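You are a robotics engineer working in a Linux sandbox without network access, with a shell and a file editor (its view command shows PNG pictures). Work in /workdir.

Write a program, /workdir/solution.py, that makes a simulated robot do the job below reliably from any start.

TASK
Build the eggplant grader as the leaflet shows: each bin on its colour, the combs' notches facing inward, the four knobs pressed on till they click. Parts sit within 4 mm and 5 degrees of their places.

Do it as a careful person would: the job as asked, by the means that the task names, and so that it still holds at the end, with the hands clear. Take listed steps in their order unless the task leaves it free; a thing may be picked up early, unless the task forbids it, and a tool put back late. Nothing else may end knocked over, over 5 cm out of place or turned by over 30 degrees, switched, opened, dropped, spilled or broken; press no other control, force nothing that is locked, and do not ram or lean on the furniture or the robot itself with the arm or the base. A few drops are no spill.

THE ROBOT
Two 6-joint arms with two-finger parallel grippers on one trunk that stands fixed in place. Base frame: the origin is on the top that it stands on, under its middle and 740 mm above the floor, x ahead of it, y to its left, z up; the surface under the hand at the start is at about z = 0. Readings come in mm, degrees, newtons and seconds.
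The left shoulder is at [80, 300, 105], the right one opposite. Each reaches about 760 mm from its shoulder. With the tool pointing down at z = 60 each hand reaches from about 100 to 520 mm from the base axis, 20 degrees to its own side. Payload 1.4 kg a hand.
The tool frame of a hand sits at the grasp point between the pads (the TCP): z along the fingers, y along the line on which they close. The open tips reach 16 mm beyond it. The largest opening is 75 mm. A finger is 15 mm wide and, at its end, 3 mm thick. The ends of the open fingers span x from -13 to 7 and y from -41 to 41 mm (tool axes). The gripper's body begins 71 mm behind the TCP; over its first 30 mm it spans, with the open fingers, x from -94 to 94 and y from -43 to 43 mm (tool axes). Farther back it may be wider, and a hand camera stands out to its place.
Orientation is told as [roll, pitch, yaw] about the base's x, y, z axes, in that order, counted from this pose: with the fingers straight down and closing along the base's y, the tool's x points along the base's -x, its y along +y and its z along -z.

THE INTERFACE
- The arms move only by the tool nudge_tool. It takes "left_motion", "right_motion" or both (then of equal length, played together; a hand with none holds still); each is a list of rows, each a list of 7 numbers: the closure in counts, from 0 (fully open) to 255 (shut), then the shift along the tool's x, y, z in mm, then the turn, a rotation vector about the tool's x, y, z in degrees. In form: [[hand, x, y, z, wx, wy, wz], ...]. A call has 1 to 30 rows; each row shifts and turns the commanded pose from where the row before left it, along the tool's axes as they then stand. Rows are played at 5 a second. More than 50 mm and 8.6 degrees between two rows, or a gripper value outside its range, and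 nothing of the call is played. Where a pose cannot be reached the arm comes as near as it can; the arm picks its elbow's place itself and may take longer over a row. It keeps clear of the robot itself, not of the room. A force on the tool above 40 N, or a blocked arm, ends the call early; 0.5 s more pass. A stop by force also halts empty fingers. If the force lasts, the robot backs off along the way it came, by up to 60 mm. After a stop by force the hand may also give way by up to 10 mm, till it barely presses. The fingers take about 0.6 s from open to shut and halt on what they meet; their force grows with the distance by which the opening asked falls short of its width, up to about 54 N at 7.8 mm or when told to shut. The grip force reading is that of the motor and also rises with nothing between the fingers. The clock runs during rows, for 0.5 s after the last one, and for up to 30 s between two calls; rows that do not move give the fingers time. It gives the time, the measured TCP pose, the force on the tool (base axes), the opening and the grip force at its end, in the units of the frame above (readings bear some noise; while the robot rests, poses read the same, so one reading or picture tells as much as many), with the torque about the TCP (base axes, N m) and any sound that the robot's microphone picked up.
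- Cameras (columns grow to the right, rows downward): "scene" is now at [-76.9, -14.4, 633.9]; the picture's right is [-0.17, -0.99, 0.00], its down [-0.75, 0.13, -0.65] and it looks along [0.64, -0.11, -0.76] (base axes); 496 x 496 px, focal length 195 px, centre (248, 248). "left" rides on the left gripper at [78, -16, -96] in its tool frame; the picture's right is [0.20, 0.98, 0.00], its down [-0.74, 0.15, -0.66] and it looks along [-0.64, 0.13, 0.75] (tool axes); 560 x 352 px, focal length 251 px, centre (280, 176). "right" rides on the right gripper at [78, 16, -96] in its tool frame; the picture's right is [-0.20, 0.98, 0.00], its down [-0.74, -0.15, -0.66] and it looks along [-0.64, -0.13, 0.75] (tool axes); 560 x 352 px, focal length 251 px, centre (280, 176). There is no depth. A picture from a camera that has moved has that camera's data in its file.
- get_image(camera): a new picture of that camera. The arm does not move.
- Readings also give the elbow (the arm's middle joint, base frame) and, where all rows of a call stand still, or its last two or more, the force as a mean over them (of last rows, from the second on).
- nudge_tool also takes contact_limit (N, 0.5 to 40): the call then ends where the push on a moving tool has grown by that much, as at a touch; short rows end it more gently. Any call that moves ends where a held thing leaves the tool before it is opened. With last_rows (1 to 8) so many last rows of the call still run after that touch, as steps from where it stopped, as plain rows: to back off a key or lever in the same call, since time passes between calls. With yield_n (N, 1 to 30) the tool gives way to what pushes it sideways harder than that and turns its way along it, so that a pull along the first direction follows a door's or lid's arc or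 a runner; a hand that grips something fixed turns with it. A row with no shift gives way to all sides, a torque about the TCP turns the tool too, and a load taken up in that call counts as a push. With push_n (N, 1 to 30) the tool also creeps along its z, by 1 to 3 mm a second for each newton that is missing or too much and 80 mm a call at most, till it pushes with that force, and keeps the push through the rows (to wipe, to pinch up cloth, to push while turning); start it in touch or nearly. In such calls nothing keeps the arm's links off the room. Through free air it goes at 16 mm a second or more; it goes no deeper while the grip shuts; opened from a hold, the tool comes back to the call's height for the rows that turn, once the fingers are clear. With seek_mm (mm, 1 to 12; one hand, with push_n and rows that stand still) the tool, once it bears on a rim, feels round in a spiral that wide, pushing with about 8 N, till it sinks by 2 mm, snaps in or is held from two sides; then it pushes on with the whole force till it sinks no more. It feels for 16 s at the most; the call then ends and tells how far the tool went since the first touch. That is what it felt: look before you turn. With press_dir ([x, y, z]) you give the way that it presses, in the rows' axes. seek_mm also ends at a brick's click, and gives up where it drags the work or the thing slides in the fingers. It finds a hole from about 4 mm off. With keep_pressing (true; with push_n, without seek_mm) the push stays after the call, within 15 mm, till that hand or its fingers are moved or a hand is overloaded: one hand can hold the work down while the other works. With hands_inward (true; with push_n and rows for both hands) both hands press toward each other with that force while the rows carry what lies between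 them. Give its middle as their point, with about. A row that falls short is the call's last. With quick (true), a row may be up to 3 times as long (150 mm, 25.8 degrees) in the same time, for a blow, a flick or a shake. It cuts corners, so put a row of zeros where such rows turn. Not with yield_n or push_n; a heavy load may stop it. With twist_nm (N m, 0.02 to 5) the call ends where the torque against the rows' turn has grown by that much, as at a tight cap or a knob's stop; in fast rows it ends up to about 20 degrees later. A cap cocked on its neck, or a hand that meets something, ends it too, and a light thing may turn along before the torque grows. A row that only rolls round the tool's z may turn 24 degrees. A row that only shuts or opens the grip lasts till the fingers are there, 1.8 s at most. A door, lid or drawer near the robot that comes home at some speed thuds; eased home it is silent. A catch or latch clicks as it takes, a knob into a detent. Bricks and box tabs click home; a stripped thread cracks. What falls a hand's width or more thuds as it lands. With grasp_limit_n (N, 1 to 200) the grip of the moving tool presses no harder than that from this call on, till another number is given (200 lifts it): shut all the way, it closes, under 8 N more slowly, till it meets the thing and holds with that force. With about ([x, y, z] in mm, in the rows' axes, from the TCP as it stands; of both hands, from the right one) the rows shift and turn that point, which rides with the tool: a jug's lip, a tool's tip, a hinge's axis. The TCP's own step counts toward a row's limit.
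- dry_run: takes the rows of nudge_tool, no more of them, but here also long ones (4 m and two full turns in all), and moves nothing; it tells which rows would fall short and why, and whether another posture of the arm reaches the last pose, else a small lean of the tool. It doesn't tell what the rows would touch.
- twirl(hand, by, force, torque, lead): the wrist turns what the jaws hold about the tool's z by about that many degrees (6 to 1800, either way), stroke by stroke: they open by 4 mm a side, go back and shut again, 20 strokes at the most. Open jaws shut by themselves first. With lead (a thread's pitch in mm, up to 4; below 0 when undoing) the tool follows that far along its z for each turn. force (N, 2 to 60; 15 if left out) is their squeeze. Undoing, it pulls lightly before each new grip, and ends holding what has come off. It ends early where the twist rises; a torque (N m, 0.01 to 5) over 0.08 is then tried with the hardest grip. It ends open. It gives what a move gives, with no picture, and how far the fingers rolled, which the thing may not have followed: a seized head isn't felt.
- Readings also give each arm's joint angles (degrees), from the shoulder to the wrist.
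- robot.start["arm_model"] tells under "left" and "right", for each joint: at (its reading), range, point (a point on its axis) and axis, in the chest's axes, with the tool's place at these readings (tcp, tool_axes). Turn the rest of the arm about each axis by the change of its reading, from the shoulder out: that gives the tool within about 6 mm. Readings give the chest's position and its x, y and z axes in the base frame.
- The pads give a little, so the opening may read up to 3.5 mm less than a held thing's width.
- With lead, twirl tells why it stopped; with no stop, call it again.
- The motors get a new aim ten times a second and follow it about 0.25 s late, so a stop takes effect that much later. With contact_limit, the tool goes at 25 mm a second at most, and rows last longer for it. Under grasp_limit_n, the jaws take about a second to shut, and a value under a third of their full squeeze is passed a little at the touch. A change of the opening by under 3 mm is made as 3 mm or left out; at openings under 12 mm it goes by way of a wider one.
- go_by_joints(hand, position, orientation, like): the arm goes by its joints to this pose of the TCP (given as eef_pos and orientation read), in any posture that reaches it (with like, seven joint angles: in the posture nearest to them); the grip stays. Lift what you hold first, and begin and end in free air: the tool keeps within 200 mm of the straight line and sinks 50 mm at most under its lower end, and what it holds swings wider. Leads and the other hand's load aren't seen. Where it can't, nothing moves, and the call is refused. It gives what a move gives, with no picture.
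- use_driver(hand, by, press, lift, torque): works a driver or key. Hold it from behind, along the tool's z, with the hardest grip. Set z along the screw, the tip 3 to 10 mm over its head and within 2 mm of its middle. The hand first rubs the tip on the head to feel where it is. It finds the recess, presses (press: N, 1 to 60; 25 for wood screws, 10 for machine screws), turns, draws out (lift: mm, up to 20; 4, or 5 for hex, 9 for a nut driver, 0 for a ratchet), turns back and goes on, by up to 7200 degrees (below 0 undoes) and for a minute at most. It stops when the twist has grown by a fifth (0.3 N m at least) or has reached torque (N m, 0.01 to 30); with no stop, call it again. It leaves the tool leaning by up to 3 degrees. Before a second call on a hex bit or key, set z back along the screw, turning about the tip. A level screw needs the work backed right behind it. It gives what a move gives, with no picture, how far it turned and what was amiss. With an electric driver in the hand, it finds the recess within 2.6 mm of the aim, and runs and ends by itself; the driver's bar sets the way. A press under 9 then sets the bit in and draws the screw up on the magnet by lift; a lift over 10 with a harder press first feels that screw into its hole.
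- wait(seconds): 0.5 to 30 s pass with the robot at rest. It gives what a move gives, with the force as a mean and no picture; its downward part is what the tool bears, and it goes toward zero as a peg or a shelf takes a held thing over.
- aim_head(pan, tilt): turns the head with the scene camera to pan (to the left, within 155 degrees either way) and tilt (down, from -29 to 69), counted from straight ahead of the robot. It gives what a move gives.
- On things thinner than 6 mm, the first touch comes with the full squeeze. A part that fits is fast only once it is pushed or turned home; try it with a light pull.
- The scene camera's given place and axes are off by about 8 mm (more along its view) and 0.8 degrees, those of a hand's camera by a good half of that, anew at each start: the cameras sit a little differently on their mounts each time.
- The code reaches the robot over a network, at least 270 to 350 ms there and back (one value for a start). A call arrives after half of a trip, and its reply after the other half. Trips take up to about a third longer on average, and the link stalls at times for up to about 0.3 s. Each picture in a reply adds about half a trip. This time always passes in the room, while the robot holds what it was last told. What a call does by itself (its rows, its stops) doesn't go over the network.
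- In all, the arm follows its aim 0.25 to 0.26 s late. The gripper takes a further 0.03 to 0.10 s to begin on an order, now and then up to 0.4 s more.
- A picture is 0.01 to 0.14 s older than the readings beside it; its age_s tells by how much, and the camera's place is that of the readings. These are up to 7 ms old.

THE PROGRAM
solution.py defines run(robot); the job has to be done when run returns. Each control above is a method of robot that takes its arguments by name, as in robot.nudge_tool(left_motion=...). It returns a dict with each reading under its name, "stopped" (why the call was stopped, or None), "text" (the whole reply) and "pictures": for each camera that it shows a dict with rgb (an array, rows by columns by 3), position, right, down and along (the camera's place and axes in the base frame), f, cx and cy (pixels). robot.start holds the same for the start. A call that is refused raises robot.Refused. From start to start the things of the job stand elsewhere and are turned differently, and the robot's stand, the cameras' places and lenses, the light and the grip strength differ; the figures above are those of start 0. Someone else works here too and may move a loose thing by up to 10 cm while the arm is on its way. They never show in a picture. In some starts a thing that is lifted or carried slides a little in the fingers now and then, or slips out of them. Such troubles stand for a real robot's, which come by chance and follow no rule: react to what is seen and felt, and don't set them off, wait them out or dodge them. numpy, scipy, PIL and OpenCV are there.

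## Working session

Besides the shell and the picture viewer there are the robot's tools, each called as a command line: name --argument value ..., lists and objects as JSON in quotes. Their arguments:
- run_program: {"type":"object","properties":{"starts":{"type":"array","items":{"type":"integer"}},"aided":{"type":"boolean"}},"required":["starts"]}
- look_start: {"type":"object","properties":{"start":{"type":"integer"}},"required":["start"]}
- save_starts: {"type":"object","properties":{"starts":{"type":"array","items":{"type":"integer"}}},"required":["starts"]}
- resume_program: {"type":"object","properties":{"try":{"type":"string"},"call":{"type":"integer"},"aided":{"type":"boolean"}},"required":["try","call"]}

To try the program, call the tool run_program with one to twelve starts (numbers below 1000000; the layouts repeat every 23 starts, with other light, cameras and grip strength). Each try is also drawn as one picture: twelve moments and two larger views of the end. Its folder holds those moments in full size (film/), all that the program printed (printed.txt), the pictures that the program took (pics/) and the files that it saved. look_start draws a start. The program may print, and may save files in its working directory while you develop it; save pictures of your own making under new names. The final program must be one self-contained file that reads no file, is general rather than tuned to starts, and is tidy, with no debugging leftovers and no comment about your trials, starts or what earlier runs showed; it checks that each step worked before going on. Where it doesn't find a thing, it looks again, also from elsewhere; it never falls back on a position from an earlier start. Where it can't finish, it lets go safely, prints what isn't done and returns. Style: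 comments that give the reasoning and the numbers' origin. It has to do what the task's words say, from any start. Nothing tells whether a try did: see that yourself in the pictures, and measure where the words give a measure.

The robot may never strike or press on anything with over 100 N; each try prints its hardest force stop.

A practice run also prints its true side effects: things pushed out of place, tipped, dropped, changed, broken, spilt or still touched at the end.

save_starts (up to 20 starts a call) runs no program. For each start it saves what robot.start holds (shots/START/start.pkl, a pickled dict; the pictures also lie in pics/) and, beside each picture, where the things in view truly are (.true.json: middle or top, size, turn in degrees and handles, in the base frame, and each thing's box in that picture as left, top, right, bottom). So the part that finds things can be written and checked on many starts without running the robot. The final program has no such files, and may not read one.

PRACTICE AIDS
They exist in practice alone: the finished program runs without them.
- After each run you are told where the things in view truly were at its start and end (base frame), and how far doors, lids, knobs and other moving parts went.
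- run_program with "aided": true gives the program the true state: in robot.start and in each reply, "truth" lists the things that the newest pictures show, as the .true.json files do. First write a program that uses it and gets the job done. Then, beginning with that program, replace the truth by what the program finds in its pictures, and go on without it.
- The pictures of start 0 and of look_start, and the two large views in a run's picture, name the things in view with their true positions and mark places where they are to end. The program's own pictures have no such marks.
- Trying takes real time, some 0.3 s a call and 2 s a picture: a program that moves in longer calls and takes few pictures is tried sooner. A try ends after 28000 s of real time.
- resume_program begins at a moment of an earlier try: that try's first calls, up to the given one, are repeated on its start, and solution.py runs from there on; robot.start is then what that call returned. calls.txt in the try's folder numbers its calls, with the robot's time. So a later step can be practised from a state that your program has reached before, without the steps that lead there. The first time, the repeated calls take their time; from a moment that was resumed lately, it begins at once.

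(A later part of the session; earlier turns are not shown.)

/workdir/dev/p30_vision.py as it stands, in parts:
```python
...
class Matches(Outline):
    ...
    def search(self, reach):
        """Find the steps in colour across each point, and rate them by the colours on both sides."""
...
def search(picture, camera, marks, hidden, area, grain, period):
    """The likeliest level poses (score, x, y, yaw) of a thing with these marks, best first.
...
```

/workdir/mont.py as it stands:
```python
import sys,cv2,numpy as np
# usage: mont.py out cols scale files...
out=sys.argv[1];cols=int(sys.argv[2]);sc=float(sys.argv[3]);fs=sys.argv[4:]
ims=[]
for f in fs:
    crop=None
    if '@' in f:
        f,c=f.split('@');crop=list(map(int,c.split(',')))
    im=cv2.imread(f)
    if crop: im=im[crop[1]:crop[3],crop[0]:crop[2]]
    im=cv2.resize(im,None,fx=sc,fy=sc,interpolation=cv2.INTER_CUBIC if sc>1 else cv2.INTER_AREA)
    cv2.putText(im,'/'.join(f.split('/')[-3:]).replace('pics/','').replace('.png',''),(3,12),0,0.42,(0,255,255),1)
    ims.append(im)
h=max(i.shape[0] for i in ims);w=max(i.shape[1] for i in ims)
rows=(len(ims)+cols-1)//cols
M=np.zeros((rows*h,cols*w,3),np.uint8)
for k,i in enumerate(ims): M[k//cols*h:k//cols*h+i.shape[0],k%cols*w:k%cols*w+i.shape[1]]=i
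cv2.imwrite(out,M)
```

View /workdir/v/a.png

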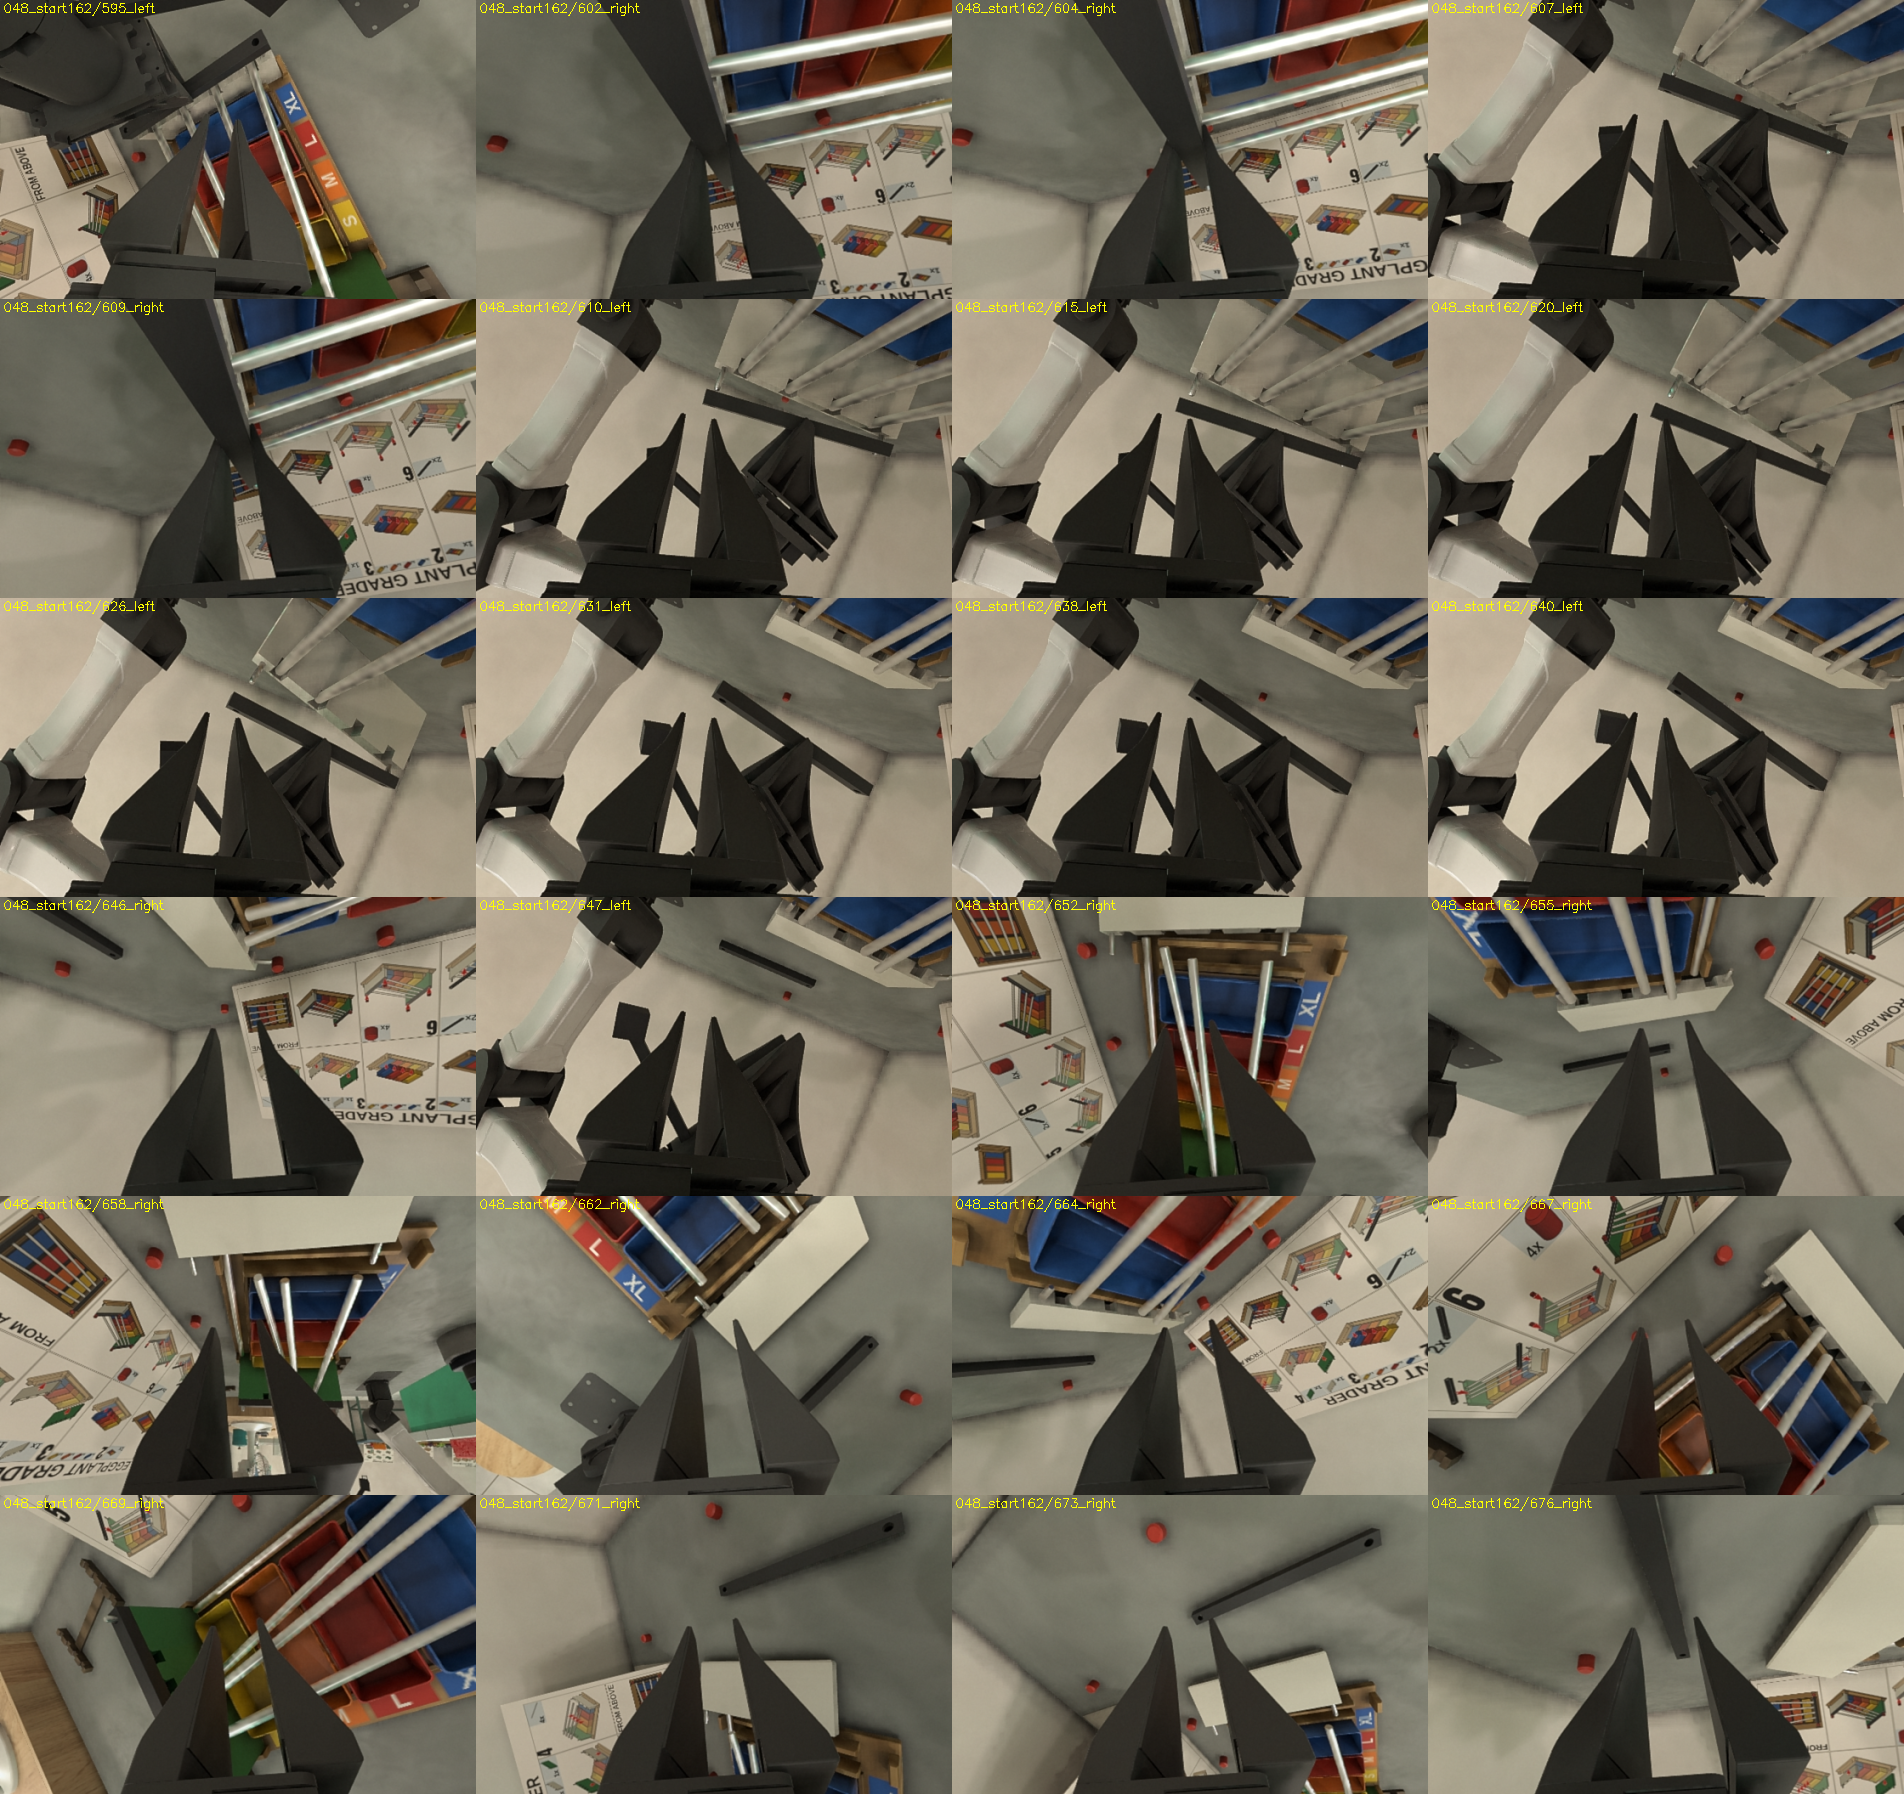

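```bash
cd /workdir; D=runs/048_start162/pics; python3 mont.py v/a.png 3 2.6 $(for n in 554 557 560 562 574 579 595; do echo $D/${n}_left.png@100,0,350,190; done) $(for n in 607 610; do echo $D/${n}_left.png@260,10,510,200; done)
```

```text
(no output)
```

View /workdir/v/a.png

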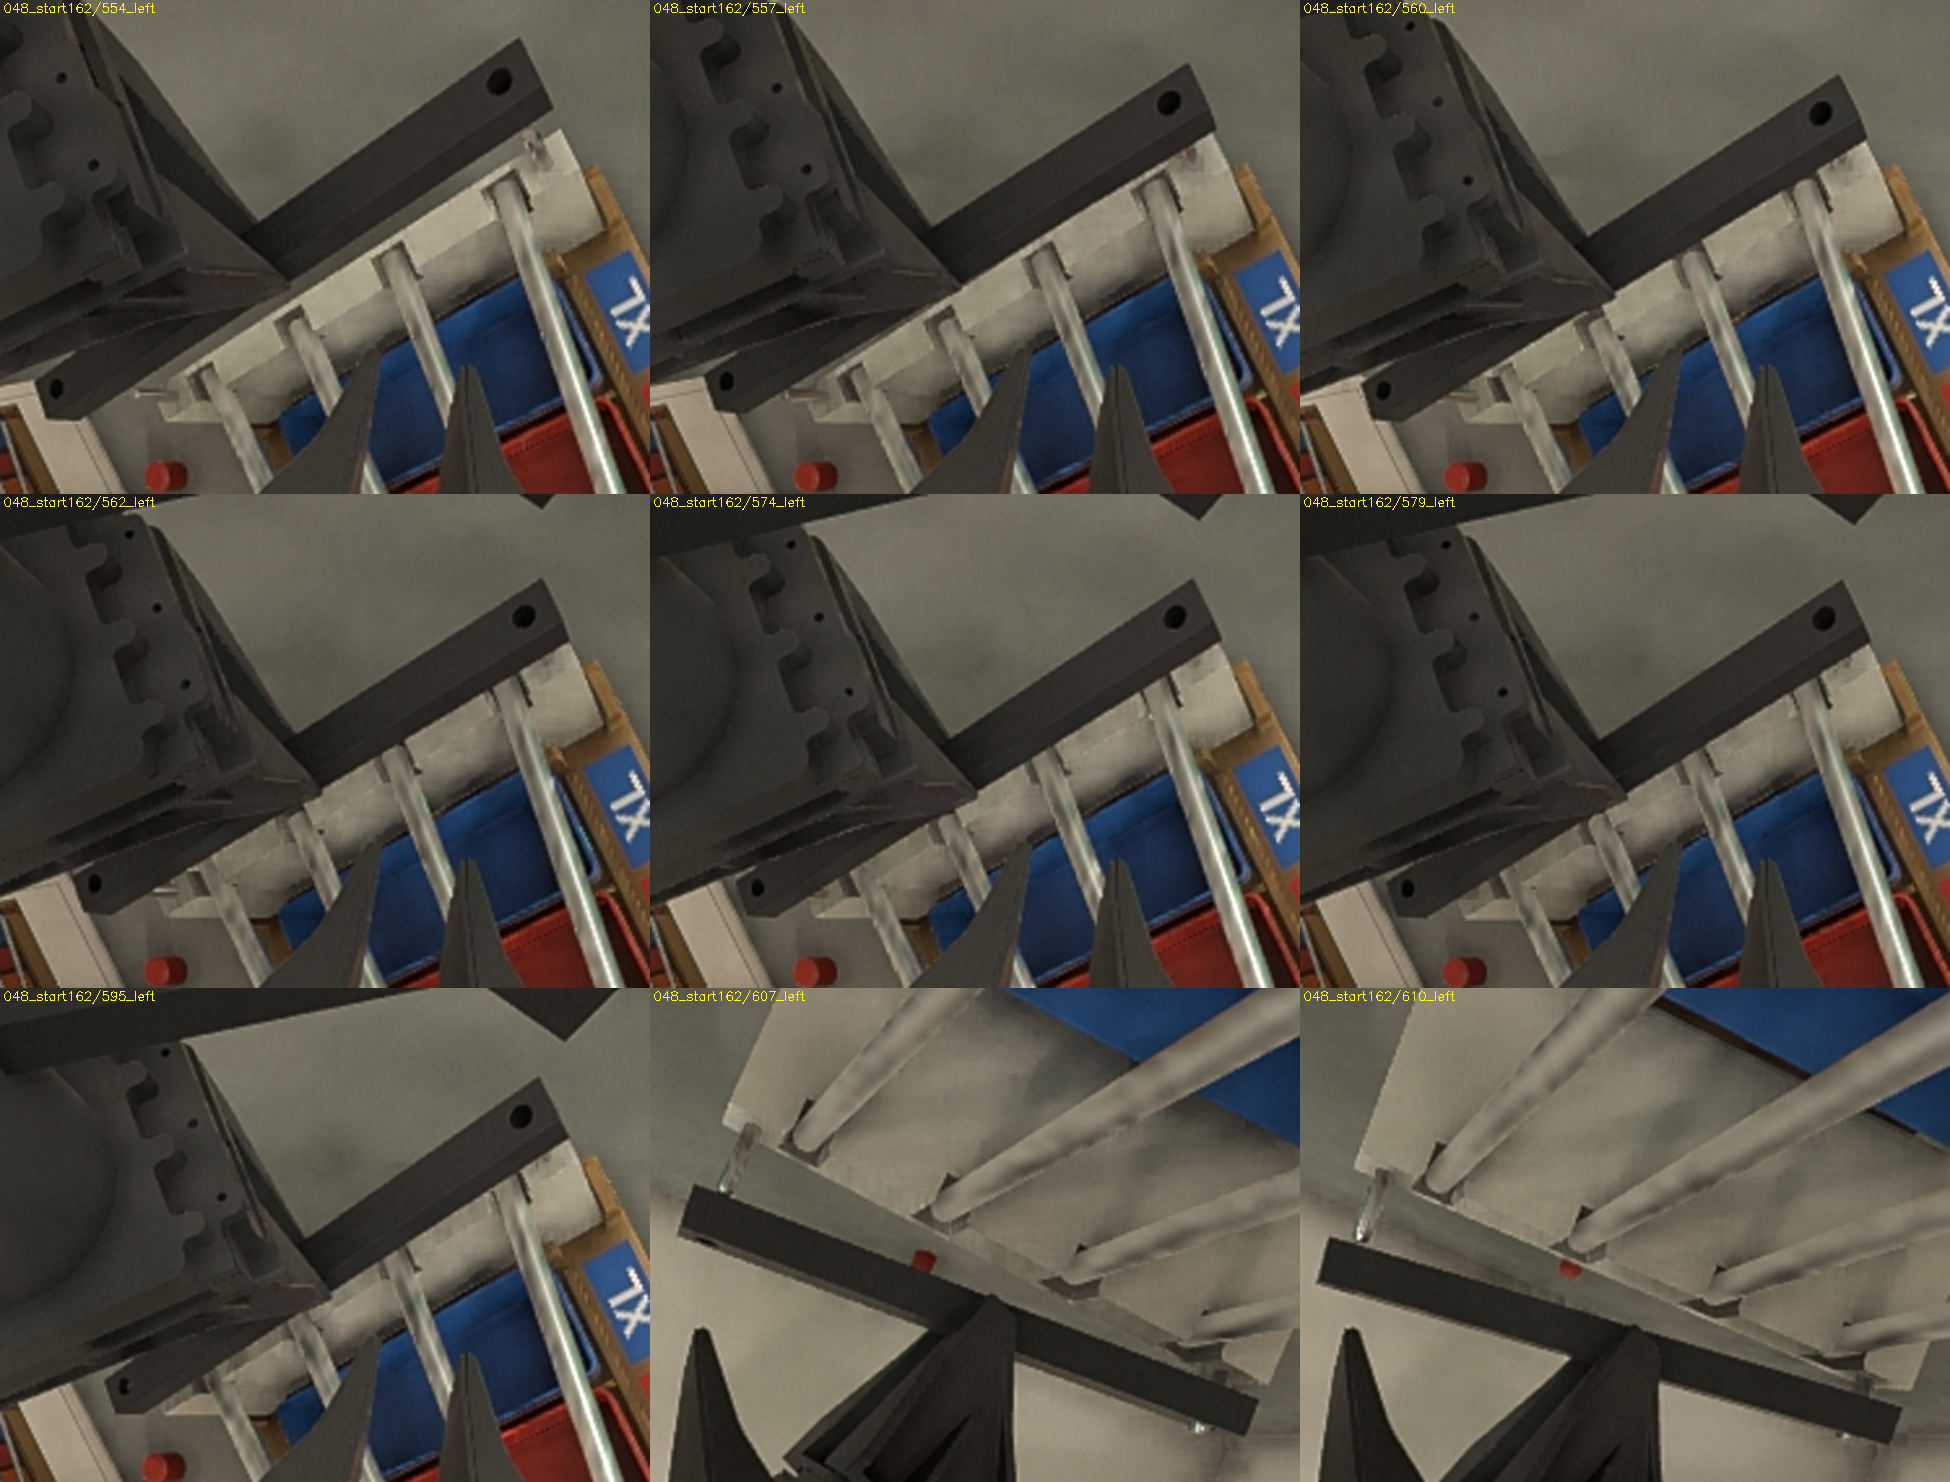

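```bash
cd /workdir && cat dev/p65_grips.py
```

```text
# ---------------------------------------------------------------------------
# How the parts may be held, and where they belong
# ---------------------------------------------------------------------------

BACK_OFF = 45.0              # a hand comes and goes this far along its fingers
LEANS = np.arange(-52.5, 53, 7.5)
HALF_TURN = flat(0, 0, 180)


def backed(T, distance=BACK_OFF):
    return T @ pose((0, 0, -distance))


def raised(T, height):
    return T + height * (pose(UP) - np.eye(4))


class Grips:
    """The tool poses, in a part's axes, at which it can be pinched, each with a cost."""

    def __init__(self, shape, pinches, width, wide, weight, alike=(np.eye(4), HALF_TURN)):
        """pinches: (point, direction of closing, that of the fingers, cost); wide: the opening to come with;
        weight: in N, as the arm feels it; alike: the turns that leave the part looking the same."""
        self.width, self.wide, self.weight, self.alike = width, wide, weight, np.array(alike)
        self.loose = max(width + 8, 13.0)         # smaller openings are reached by way of a wider one
        poses, costs = [], []
        for point, across, along, cost in pinches:
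            for y in (across, -across):
                for lean in LEANS:
                    z = rot(y, lean) @ along
                    poses.append(pose(point - PINCH * z, np.c_[np.cross(y, z), y, z]))
                    costs.append(cost + (lean / 45) ** 2)
        poses, room = np.array(poses), np.inf
        for hand in HANDS:
            balls = hand_balls(hand, wide)
            for back in (0, 15, 30):
                far = shape.distance(placed(backed(poses, back), balls), balls[:, 3] + 12)
                room = np.minimum(room, (far - 1.15 * balls[:, 3]).min(1))
        self.poses = poses[room > 2.5]
        self.costs = (costs + ramp(room, 6, 2.5))[room > 2.5]
        corners = shape.hull()
        edges = [dotted([a, b], 10) for a in corners for b in corners if (b > a).sum() == 1 and (b >= a).all()]
        self.outline = np.unique(np.concatenate(edges), axis=0)


def from_above(point, R, cost):
    """A pinch whose fingers close along R's x and point against its z."""
    return np.array(point, float), R[:, 0], -R[:, 2], cost


def bin_grips(shape):
    """By a wall, which slopes by 2 degrees: the gap between two bins is too narrow for a finger."""
    pinches = []
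    for k in (-1, 1):
        pinches += [from_above((k * 26.35, y, 30), rot("y", 2 * k), abs(y) / 40) for y in (-30, -15, 0, 15, 30)]
        pinches += [from_above((x, k * 73.8, 30), rot("x", -2.4 * k) @ rot("z", 90), 2.0) for x in (-10, 0, 10)]
    return Grips(shape, pinches, 3.0, 24.0, 0.5)


def comb_grips(shape, colour):
    """Below the pockets; the farther from the middle, the more its weight twists it in the fingers."""
    pinches = [from_above((0, y, COMB_TOP[colour] - 21), np.eye(3), (y / 28) ** 2) for y in range(-50, 51, 10)]
    return Grips(shape, pinches, 16.0, 34.0, COMB_TOP[colour] / 44, [np.eye(4)])


def rod_grips(shape):
    """Near the middle; with the very tips only if it lies on the table or close to another."""
    pinches = [from_above(rot("y", roll) @ (0, y, z), rot("y", roll), (y / 25) ** 2 + (roll / 45) ** 2 + z)
               for y in range(-60, 61, 15) for z, step in ((0, 10), (3.5, 40), (5, 20)) for roll in range(-40, 41, step)]
    return Grips(shape, pinches, 2 * ROD_RADIUS, 22.0, 0.6,
                 [pose(R=rot("z", end) @ rot("y", roll)) for end in (0, 180) for roll in range(-80, 81, 10)])


def keeper_grips(shape):
    pinches = [from_above((0, y, z), np.eye(3), (y / 40) ** 2 + (z - 8.5) / 4)
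               for y in range(-60, 61, 15) for z in (8.5, 10, 11.5)]
    pinches += [from_above((5, y, KEEPER_HEIGHT / 2), rot("y", 90), 3 + (y / 40) ** 2) for y in range(-60, 61, 30)]      # toppled
    return Grips(shape, pinches, 16.0, 34.0, 0.4)


def knob_grips(shape):
    """Upright; on its side, across it or by its ends; on its head."""
    pinches = [from_above(z * UP, rot("z", yaw), (z - 9) / 4) for yaw in range(0, 180, 15) for z in (9, 10.5, 12)]
    pinches += [from_above((x, 0, 9), rot("y", 90) @ rot("z", yaw), 3 + x / 2) for x in (0, 1.5, 3) for yaw in (0, 90)]
    pinches += [from_above(z * UP, rot("z", yaw) @ rot("y", 180), 3) for yaw in range(0, 180, 15) for z in (6, 8)]
    return Grips(shape, pinches, 2 * KNOB_RADIUS, 36.0, 0.0, [flat(0, 0, yaw) for yaw in range(0, 360, 15)])


# The part's ends (across, along, up; from their places) before and after one of them goes in,
# and how far off (across, along) that end may be for it.
Stage = namedtuple("Stage", "hover sunk window")


class Seat:
    """Where a part belongs: a pose in its parent's axes."""

    TOLERANCE, TILT = 3.3, 3.5   # the task's 4 mm and 5 degrees, less what the pictures may be off

    def __init__(self, parts, parent, T, depth, ends, window=(1.0, 1.0), slide=0.0, lift=None, clicks=False):
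        """parts: those that may go here; depth: how far a part sinks after it can first touch;
        ends: [(point of the part, what takes it)]; slide: how far short of its stop the first end may go in;
        lift: height at which it is in the open; clicks: whether it has to be pressed home."""
        self.parts, self.part = parts, None
        self.falls = False           # whether a part is let go before it rests
        self.parent, self.T, self.depth, self.ends, self.clicks = parent, T, depth, ends, clicks
        self.window, self.slide, self.lift = np.array(window), slide, lift or depth + 20
        self.roomy = min(window) > 2 and not slide

    def tilted(self, tilt, drop):
        """A copy of this Seat on the table, at which the part is let go tilted about its y and so many mm up."""
        seat, T = copy(self), self.T @ pose(R=rot("y", -tilt))
        seat.T, seat.falls = raised(T, drop - apply(T, self.parts[0].shape.hull())[:, 2].min()), tilt + drop > 0
        return seat

    def points(self):
        return np.array([point for point, _ in self.ends], float)

    def takers(self):
        return list(dict.fromkeys(taker for _, taker in self.ends if taker))

    def relative(self):
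        return self.T

    def pose(self):
        return self.parent.pose() @ self.relative() if self.parent else self.relative()

    def _axes(self):
        """Level axes: across, along (from the first end to the last) and up."""
        along = unit(self.pose()[:3, 1] * [1, 1, 0]) * (-1 if self.ends[0][0][1] > 0 else 1)
        return np.c_[np.cross(along, UP), along, UP]

    def miss(self, T):
        """How far from their places the ends are with the part at T."""
        return (apply(T, self.points()) - apply(self.pose(), self.points())) @ self._axes()

    def missed_by(self, miss):
        """The part's pose at which its ends are that far from their places."""
        T = self.pose()
        ends = apply(T, self.points())
        to = ends + miss @ self._axes().T
        R = turn(np.degrees(np.cross(unit(ends[-1] - ends[0]), unit(to[-1] - to[0])))) @ T[:3, :3]
        return pose(to[0] - R @ self.points()[0], R)

    def stages(self):
        """A long part goes in one end first, so that only one thing at a time has to be hit.

        Where it can, that end enters short of its stop and then slides up against it, which frees
        the other end lengthwise; the sides then guide it down like the blades of scissors.
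        """
        def at(slide, heights, lowest):
            return np.array([(0, slide, max(self.depth + height, lowest)) for height in heights[:len(self.ends)]])

        if self.roomy:
            return [Stage(at(0, (2, 2), 0.5), at(0, (-5, -5), 0.5), self.window)]
        window = self.window + [0, 10 * self.slide]
        first = Stage(at(self.slide, (2, 11), 0.5), at(self.slide, (-6, 3), -0.5), window)
        if self.slide:
            beyond = -0.8 * self.slide             # the soft wrist makes a newton or less of this
            return [first, Stage(at(beyond, (-6.5, 3), 0.5), at(beyond, (-11, -9), -0.5), window)]
        return [first, Stage(at(0, (-7, 2), 0.5), at(0, (-12, -6), -0.5), self.window)][:len(self.ends)]

    def holds(self, T):
        """Whether a part at T is in it: on a rim it would be higher by the whole depth, or tilted."""
        miss = min((self.miss(T @ turned) for turned in (np.eye(4), HALF_TURN)), key=np.linalg.norm)
        aside = miss[:, :2].mean(0, keepdims=True) if self.roomy else miss[:, :2]      # a bin may be yawed in its cell
        return (np.hypot(*(aside / self.TOLERANCE).T).max() < 1 and np.abs(miss[:, 2]).max() < max(0.6 * self.depth, 3.0)
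                and T[:3, 2] @ self.pose()[:3, 2] > np.cos(np.radians(self.TILT)))

    def ends_in(self, T):
        """How many of the ends, from the first on, have gone in with the part at T."""
        return int(np.cumprod(self.miss(T)[:, 2] < max(self.depth - 2.4, 3.0)).sum())


class RodSeat(Seat):
    """Between a pocket of the tall comb and the one across from it, wherever the combs stand."""

    # Once in, a rod has less play than pictures of it have scatter.  So it may seem off by half a pocket,
    # and lengthwise by a whole one: if it were, an end would be too high or too low.
    TOLERANCE, TILT = (6.5, 13.0), 180

    def __init__(self, rods, base, combs, number):
        # A rod is round, so it finds its pocket from some millimetres off.
        ends = [((0, -ROD_HALF, 0), combs[0]), ((0, ROD_HALF, 0), combs[1])]
        super().__init__(rods, base, None, POCKET_DEPTH, ends, (3.0, 4.0), 4.5)
        self.pockets = [(comb, (POCKET_BACK, k * POCKETS[comb.colour][number], COMB_TOP[comb.colour] - POCKET_DEPTH + ROD_RADIUS))
                        for comb, k in zip(combs, (1, -1))]

    def relative(self):
        a, b = (apply(comb.relative(), pocket) for comb, pocket in self.pockets)
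        along = unit(b - a)
        across = unit(np.cross(along, UP))
        return pose((a + b) / 2, np.c_[across, along, np.cross(across, along)])


class Hunt:
    """Where an opening may truly be, given the spots at which a part has failed to go in."""

    SPOTS = np.mgrid[-3:3.1:0.25, -3:3.1:0.25].reshape(2, -1).T

    def __init__(self, window):
        self.window, self.misses = window, 0
        self.odds = (1 + (self.SPOTS ** 2).sum(1)) ** -2.5      # pictures place it within a millimetre, mostly

    def _hits(self, landings):
        return np.exp(-0.7 * cdist(landings / self.window, self.SPOTS / self.window) ** 3)

    def aim(self):
        return self.SPOTS[(self._hits(self.SPOTS) @ self.odds).argmax()]

    def failed(self, landing):
        self.odds = self.odds * (1 - 0.9 * self._hits(landing[None])[0])
        self.misses += 1
```

```bash
cd /workdir && ls runs | sed 's/_start.*//' | uniq -c | tr '\n' ' '; echo; cat lg.sh st.sh; cat dev/x_all.py; ls dev/x_*; cat > dev/t_keep.py <<'E'
# keeper insertions in debug logs: number of sinks, hover moves, held-backs, approaches
import glob,re,sys
for f in sorted(glob.glob('/workdir/runs/0[2-9][0-9]_start*/log.txt')):
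    run=f.split('/')[3]
    if int(run[:3])<int(sys.argv[1]): continue
    L=open(f).read().split('\n'); idx=[i for i,l in enumerate(L) if 'INSTALL' in l]+[len(L)]
    for a,b in zip(idx,idx[1:]):
        if 'keeper' not in L[a]: continue
        S=L[a:b]
        if not any(' move ' in l and 'direct' in l for l in S): continue
        seq=''
        n=0
        for l in S:
            if '    go ' in l: n+=1
            if 'hover' in l: seq+=' h%s(%d)'%(re.search(r'hover (\d)',l).group(1),n)
            if 'ENDS IN' in l: seq+=' in'+re.search(r'ENDS IN (\d)',l).group(1); n=0
            if 'look' in l and not seq: n=0
            if 'HELD BACK' in l: seq+=' HB'
            if 'REPOST' in l: seq+=' RP'
            if 'MISHAP' in l: seq+=' MISHAP:'+l.split('MISHAP')[1][-22:]
            if 'AGAINST' in l and 'keeper' in l: seq+=' AG'
        print(run[1:3]+'_'+run[9:],L[a].split()[0],seq)
E
python3 dev/t_keep.py 29 > /tmp/keep.txt; wc -l /tmp/keep.txt; grep -c 'h0([0-9]*) in1 h1([0-9]*) in2$' /tmp/keep.txt;  grep -v '\[[0-9]*  h0([0-9]*) in1 h1([0-9]*) in2$' /tmp/keep.txt | cut -c1-230
```

```text
      1 002       1 004       1 005       1 006       1 007       1 008       2 009       1 010       1 011       1 012       1 013       1 014       1 020       1 021       1 022       1 023       3 024       8 025      12 026      12 027       4 028      12 029      12 030      12 031       8 032       6 033       1 034       1 035      12 036      12 037      12 038       1 039       1 040       1 042      12 043       1 044       1 045       1 046      12 047      11 048 
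#!/bin/bash
# lg.sh run from-pattern [max lines] : compact log
f=$(ls -d /workdir/runs/$(printf %03d ${1%%_*})_start${2})/log.txt; shift; shift
sed -n "/${1:-.}/,\$p" $f | grep -Ev "${3:-look|route}" | sed -E 's/ +/ /g; s/\[ /[/g; s/ \]/]/g; s/ [0-9]+s\]/]/; s/True //' | cut -c1-${4:-150} | head -${2:-100}
#!/bin/bash
# st.sh RUN : mishaps and odd calls of every start of a run
for d in /workdir/runs/$(printf %03d $1)_start*; do echo "== ${d##*/} $(tail -1 $d/printed.txt | cut -c1-80)"; grep -E "MISHAP|CALL|Error|False\]|False,|AGAINST" $d/log.txt | grep -v "heard: snap$" | sed -E 's/ +/ /g; s/ [0-9]+s\]/]/; s/look (left|right|scene) .* MISSED/MISSED/' | awk '{k=$0; sub(/^\[[^]]*\]/,"",k); if (k!=p) print; p=k}' | cut -c1-${3:-170} | head -${2:-12}; done
RESUME = None
def run(robot):
    job = begin(robot, RESUME)
    log('T0', time.time())
    try:
        if not RESUME:
            job.prepare()
            checkpoint(job.world)
        else:
            fill = job.fill
            def fill_rest(seats):
                for seat in seats:
                    for part in seat.parts:
                        if not seat.part and part not in DBG.setdefault('taken', []) and part.parent is seat.parent and seat.holds(part.pose()):
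                            seat.part = part; DBG['taken'].append(part)
                fill(seats)
            job.fill = fill_rest
        job.build()
        job.leave()
        print('DONE', job.left_over(), end=' ')
    except Exception:
        print(traceback.format_exc()[-300:]); log(traceback.format_exc())
    save_events()
    print('calls', DBG['calls'], 'pics', DBG['n'], 'clicks', job.world.clicks, '%.0fs' % (time.time() - DBG['t0']))
dev/x_all.py
dev/x_arm.py
dev/x_base.py
dev/x_cal.py
dev/x_cut.py
dev/x_dither.py
dev/x_drop.py
dev/x_fine.py
dev/x_flat.py
dev/x_guard.py
dev/x_land.py
dev/x_moved.py
dev/x_prep.py
dev/x_press.py
dev/x_stress.py
dev/x_survey.py
dev/x_swing.py
dev/x_tmp.py
137 /tmp/keep.txt
102
29_49 [621  MISHAP:eper bar (travel 0.67)
29_51 [553  MISHAP:eper bar (travel 0.45)
29_52 [471  MISHAP: the keeper bar (lift)
29_52 [582  h0(0) in1 h1(1) in1 h1(4) in1 h1(3) in1 h1(3) in1 h1(8) in1 h1(1) in1 h1(2) in1 h1(12) in1 h0(4) in1 h1(4) in1 h1(10) in1 h1(5) in1 h1(14) in1 h1(14) in1 h1(14) in1 h1(14) in1 h1(14) in1 h0(7) in0 h0(6) in0 h0(1) in0 h
29_55 [632  MISHAP: the keeper bar (lift)
29_55 [719  h0(0) in0 h0(3) in0 h0(5) in0 h0(1) in0 h0(4) in0 h0(2) in0 h0(1) in0 h0(3) in0 h0(6) in1 h0(6) in1 h1(2) in2
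29_56 [568  h0(0) in1 h1(3) in2 AG
29_57 [604  MISHAP:eper bar (travel 0.14)
29_58 [559  MISHAP:eper bar (travel 0.25)
29_58 [598  MISHAP: the keeper bar (lift)
29_61 [626  MISHAP:eper bar (travel 0.29)
29_61 [653  h0(0) in1 h1(7) in2 AG
29_64 [474  h0(0) in1 h1(14) in1 h1(14) in1 h1(13) in1 h1(13) in1 h1(14) in1 h1(14) in1 h1(14) in2 AG AG
29_64 [643  h0(0) in0 h0(5) in0 h0(2) in0 h0(5) in0 h0(1) in0 h0(1) in0 h0(6) in0 h0(10) in0 h0(5) in0 h0(6) in0 h0(2) in1 h1(6) in1 h1(2) in1 h1(5) in1 h1(14) in1 h1(14) in1 h1(14) in1 h1(14) in1 h0(3) in0 h0(5) in0 h0(4) in1 h1(
29_64 [883  MISHAP:eper bar (travel 0.49)
29_64 [908  h0(0) in0 h0(4) in0 h0(1) in1 h1(6) in1 h1(7) in1 h1(2) in1 h1(3) in1 h1(1) in1 h1(2) in1 h0(4) in1 h1(2) in1 h1(1) in2
29_67 [559  MISHAP: the keeper bar (lift)
30_70 [431  MISHAP:eper bar (travel 0.33)
30_70 [454  h0(0) in1 h1(4) HB in1 h1(5) in2
30_70 [556 
30_71 [456  MISHAP:eper bar (travel 0.22)
30_73 [499  h0(0) HB in0 h0(1) HB in0 h0(6) HB in0 RP h0(4) in1 h1(1) HB in1 h1(4) HB in1 h1(3) in2
30_75 [436  MISHAP:eper bar (travel 0.20)
30_76 [451  MISHAP:eper bar (travel 0.39)
30_76 [476  h0(0) in1 h1(2) HB in1 h1(1) HB in1 h1(10) HB in1 RP h1(5) in2
30_80 [470  MISHAP: way for the right arm h0(14) in1 h1(2) in2
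30_81 [479  MISHAP:eper bar (travel 0.29)
31_82 [400  h0(0) HB in0 h0(4) HB in0 h0(4) in1 h1(3) in2
31_88 [494  h0(0) in1 h1(3) HB in1 h1(2) in2
31_89 [415  h0(0) in1 h1(3) HB in1 h1(3) in2
31_91 [494  h0(0) in1 h1(4) HB in1 h1(3) HB in1 h1(1) HB in1 RP h1(3) in2
36_104 [497  h0(5) in1 h1(0) HB in1 h1(4) in2
36_105 [418  h0(0) in1 h1(2) HB in1 h1(2) in2
36_106 [388  h0(0) in0 h0(2) in0 h0(4) in1 h1(0) in2
36_107 [613  h0(0) in1 h1(4) HB in1 h1(5) HB in1 h1(14) HB in1 RP h1(13) HB in1 h1(14) HB in0 h0(14) HB in0 h0(14) HB in0 h0(14) HB in0 RP h0(15) HB in0 h0(4) HB in0 h0(8) HB in0 RP h0(2) HB in0 h0(5) in1 h1(12) HB in1 h1(7) HB in
36_107 [882  MISHAP: missed the keeper bar
36_107 [904  h0(0) HB in0 h0(4) HB in0 h0(1) HB in0 RP h0(3) HB in0 h0(3) HB in0 h0(7) in1 h1(0) in2
36_107 [1004  h0(0) in1 h1(2) HB in0 h0(3) in1 h1(2) HB in1 h1(3) HB in1 h1(7) HB in1 RP h1(3) in2
37_113 [552  h0(0) HB in0 h0(7) in1 h1(1) in2
37_120 [384  h0(0) in1 h1(3) in2 AG
37_122 [519  h0(0) in1 h1(2) HB in1 h1(2) in2
37_130 [485  MISHAP:e way for the left arm
```

```bash
cd /workdir && awk '/^\[613 .*INSTALL/{p=1} p' runs/036_start107/log.txt | grep -Ev "route|    go " | sed -E 's/ +/ /g; s/\[ /[/g; s/ \]/]/g; s/ [0-9]+s\]/]/; s/True //' | cut -c1-170 | head -90
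```

```text
[613 p208] INSTALL keeper bar [247.9 417.2 0.2] -> [386.8 37. 117.1]
[613 p208] move left cost 4.6 direct lean 30 grasp [0. -30. 10.] lean 30
[618 p209] TRUE [-0.7 62.2 97.] z[77.0, 118.0] tilt 85 | est-true [-0.4 0. 0.7] z 80.7 114.7
[618 p209] look left rodrest keeperb keeperb 
[620 p210] TRUE [-0.7 62.2 97.] z[77.0, 118.0] tilt 85 | est-true [-0.4 0. 0.7] z 80.7 114.7
[620 p210] look left rodrest keeperb keeperb 
[626 p210] held width 15.1 [1.3 -0.9 -0.3 0.3 0.2 -0.1]
[628 p211] TRUE [-527.8 -107.4 56.] z[48.0, 64.0] tilt 1 | est-true [-1.8 -5.8 0.1] z 47.7 64.4
[628 p211] look left rodrest keeperb keeperb 
[631 p212] TRUE [-138.4 -0.3 164.] z[156.0, 172.0] tilt 0 | est-true [-0.5 -5. 0.8] z 156.5 173.1
[631 p212] look left leaflet yellowb greenco rodrest rod rod rod keeperb 
[633 p213] TRUE [-137.4 -0.4 164.] z[156.0, 172.0] tilt 0 | est-true [-1.6 -2.6 0.3] z 156.1 172.5
[633 p213] look right leaflet combhol greenco rod rod rod rod keeperb keeperb 
[635 p214] TRUE [-138.2 1.6 155.] z[145.0, 166.0] tilt 6 | est-true [-0.4 -3.1 0.7] z 144.4 167.0
[635 p214] look left leaflet yellowb orangeb redbin greenco rodrest rod keeperb MISSED rod
[636 p215] TRUE [-137.2 1.6 155.] z[145.0, 166.0] tilt 6 | est-true [-1.6 -2.5 0.1] z 144.7 165.5
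[636 p215] look right leaflet combhol greenco rod rod rod rod keeperb keeperb 
[641 p216] TRUE [-138.3 0.6 149.] z[139.0, 160.0] tilt 10 | est-true [-1.7 -1.4 0.7] z 139.3 160.0
[641 p216] look right leaflet combhol greenco rod rod rod rod keeperb keeperb 
[643 p217] TRUE [-137.3 0.6 150.] z[139.0, 160.0] tilt 10 | est-true [-2.6 -1.5 -0.2] z 139.6 160.1
[643 p217] look right leaflet combhol greenco rod rod rod rod keeperb keeperb 
[643 p217] hover 0 aim [0. 0. 25.] is [0.5 -0.3 25.2 0.4 -0.3 33.7]
[645 p218] TRUE [-137.3 0.6 143.] z[133.0, 154.0] tilt 10 | est-true [-2.5 -1.6 0.6] z 133.3 153.8
[645 p218] look right leaflet combhol greenco rod rod rod rod keeperb keeperb 
[645 p218] ENDS IN 1 [1.7 -0.2 19.1 1.1 -0.2 27.5]
[650 p219] TRUE [-136.3 0.5 142.] z[132.0, 153.0] tilt 10 | est-true [-2.3 -1.5 -0.1] z 131.5 152.4
[650 p219] look right leaflet combhol greenco rod rod rod rod keeperb keeperb 
[650 p219] hover 1 aim [0. 0. 25.] is [0.9 -0.3 17.4 0.3 -0.3 26.1]
[651 p219] HELD BACK 1 [0.8 -0.5 13.6 -0.4 -0.5 22.6]
[652 p220] TRUE [-136.2 1.5 137.] z[129.0, 145.0] tilt 10 | est-true [-2.1 -2.2 0.4] z 128.5 146.3
[652 p220] look right leaflet combhol greenco rod rod rod rod keeperb keeperb 
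[652 p220] ENDS IN 1 [2.8 -1. 14.4 1. -0.9 20.7]
[658 p221] TRUE [-134.3 0.4 140.] z[131.0, 150.0] tilt 11 | est-true [-2.9 -1.7 0.2] z 130.2 150.3
[658 p221] look right leaflet combhol greenco rod rod rod rod keeperb keeperb 
[658 p221] hover 1 aim [-0.2 0. 25.] is [2. -0.3 16.3 -0.4 -0.3 24.6]
[659 p221] HELD BACK 1 [1.6 -0.3 16.2 -0.6 -0.3 22.6]
[660 p222] TRUE [-134.3 0.4 139.] z[130.0, 148.0] tilt 11 | est-true [-2.8 -1.6 0.] z 130.6 147.5
[660 p222] look right leaflet combhol greenco rod rod rod rod keeperb keeperb 
[660 p222] ENDS IN 1 [2.1 -0.7 16.5 -0.5 -0.6 22.]
[674 p222] hover 1 aim [0. 0.5 25.] is [0.6 -0.5 17. -1.1 -0.4 25.1]
[675 p222] HELD BACK 1 [1.1 -1. 15.6 -1.1 -1. 22.5]
[676 p223] TRUE [-133.2 -1. 138.] z[128.0, 148.0] tilt 11 | est-true [-2.7 -0.3 0.2] z 129.7 146.7
[676 p223] look right leaflet combhol greenco rod rod rod rod keeperb keeperb 
[676 p223] ENDS IN 1 [2. -0.8 16.2 -1. -0.8 21.2]
[677 p223] REPOST True
[678 p224] TRUE [-133.2 -1. 138.] z[128.0, 148.0] tilt 11 | est-true [-3. -0. -0.2] z 128.3 147.4
[678 p224] look right leaflet base yellowb orangeb redbin greenco rodrest rod rod rod rod keeperb 
[683 p225] TRUE [-131.2 -1.1 137.] z[129.0, 146.0] tilt 13 | est-true [-2.7 -0.1 -0.1] z 127.6 146.3
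[683 p225] look right leaflet base yellowb orangeb redbin greenco rodrest rod rod rod rod keeperb 
[692 p225] hover 1 aim [0. 0. 25.] is [1.8 -1.1 17.5 1. -1.1 25.2]
[693 p225] HELD BACK 1 [2.3 -1.7 15.9 0.9 -1.6 22.4]
[694 p226] TRUE [-131.2 -0.1 138.] z[129.0, 148.0] tilt 13 | est-true [-1.2 -0.2 0.1] z 129.2 147.0
[694 p226] look right leaflet base yellowb orangeb redbin greenco rodrest rod rod rod rod keeperb 
[694 p226] ENDS IN 1 [3.8 -1.6 17.4 1.5 -1.6 22.1]
[708 p226] hover 1 aim [0. 0. 25.] is [3.3 -1.4 17.2 1.2 -1.4 25.2]
[709 p226] HELD BACK 1 [2.4 -1.4 21.3 1.9 -1.4 22.4]
[710 p227] TRUE [-130.2 -1.2 140.] z[129.0, 152.0] tilt 14 | est-true [-2. 0.7 0.2] z 129.3 151.2
[710 p227] look right leaflet base yellowb orangeb redbin greenco rodrest rod rod rod rod keeperb 
[710 p227] ENDS IN 0 [2.9 -1.6 21.3 2. -1.5 22.4]
[716 p227] CALL nudge_tool None left hand out of reach, approached as far as the arm can: row 1 (row 1: joint 4 at its end (1 is at the shoulder); short by 7.0 mm and 1.0
[717 p227] CALL nudge_tool None left hand out of reach, approached as far as the arm can: row 1 (row 1: joint 4 at its end (1 is at the shoulder); short by 6.0 mm and 1.0
[718 p227] CALL nudge_tool None left hand out of reach, approached as far as the arm can: row 1 (row 1: joint 4 at its end (1 is at the shoulder); short by 4.0 mm and 1.0
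[724 p227] hover 0 aim [0. 0. 25.] is [0.7 0.5 22.7 0.5 0.6 30.2]
[725 p227] HELD BACK 0 [-0.4 0.6 22.4 0.1 0.7 27.2]
[726 p228] TRUE [-128.3 -2.3 143.] z[131.0, 156.0] tilt 13 | est-true [-0.8 -0.5 -0.9] z 131.7 152.5
[726 p228] look right leaflet base yellowb orangeb redbin greenco rodrest rod rod rod rod keeperb 
[726 p228] ENDS IN 0 [-0.9 0.5 22.6 -1. 0.5 24.6]
[740 p228] hover 0 aim [0.2 0. 25.] is [1. 0.6 22.6 0.8 0.7 29.]
[741 p228] HELD BACK 0 [0.5 0.4 22.3 1.1 0.4 27.1]
[742 p229] TRUE [-129.3 -2.2 144.] z[133.0, 155.0] tilt 13 | est-true [0. -0.8 -1.7] z 131.9 152.6
[742 p229] look right leaflet base yellowb orangeb redbin greenco rodrest rod rod rod rod keeperb 
[742 p229] ENDS IN 0 [-2. 0.6 22.5 -1.6 0.6 24.6]
[742 p229] hover 0 aim [0.2 0. 25.] is [-2. 0.6 22.5 -1.6 0.6 24.6]
[743 p229] HELD BACK 0 [0.7 -0.4 22.4 0.3 -0.3 26.]
[744 p230] TRUE [-130.3 -2.2 145.] z[135.0, 155.0] tilt 12 | est-true [-0.8 -0.4 -2.3] z 132.9 152.6
[744 p230] look right leaflet base yellowb orangeb redbin greenco rodrest rod rod rod rod keeperb 
[744 p230] ENDS IN 0 [-0.4 0. 22.5 -0.8 0.1 25.3]
[745 p230] REPOST True
[746 p231] TRUE [-130.3 -3.2 145.] z[135.0, 155.0] tilt 12 | est-true [0.2 1.3 -0.1] z 134.9 154.9
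[746 p231] look right base yellowb orangeb redbin combhol greenco whiteco rod rod rod rod keeperb keeperb 
[749 p232] TRUE [-137.3 -2.8 161.] z[150.0, 172.0] tilt 11 | est-true [-1.2 1.4 -0.7] z 149.7 170.9
[749 p232] look left leaflet yellowb orangeb redbin greenco rodrest keeperb MISSED rod
[751 p233] TRUE [-137.3 -2.8 161.] z[151.0, 172.0] tilt 11 | est-true [-1. 0.8 0.8] z 151.4 172.1
[751 p233] look right yellowb orangeb redbin greenco rodrest rod rod rod rod keeperb 
[753 p234] TRUE [-137.3 -1.8 154.] z[144.0, 164.0] tilt 10 | est-true [-0.9 1.2 -0.3] z 143.2 164.2
[753 p234] look left leaflet yellowb orangeb redbin greenco rodrest keeperb MISSED rod
[754 p235] TRUE [-137.3 -1.8 154.] z[144.0, 164.0] tilt 10 | est-true [-1.1 0.8 0.1] z 143.4 164.8
[754 p235] look right yellowb orangeb redbin greenco rodrest rod rod rod rod keeperb 
[768 p236] TRUE [-136.3 -1.9 150.] z[141.0, 159.0] tilt 11 | est-true [-1. 0.2 0.5] z 140.0 160.9
[768 p236] look right yellowb orangeb redbin greenco rodrest rod rod rod rod keeperb 
```

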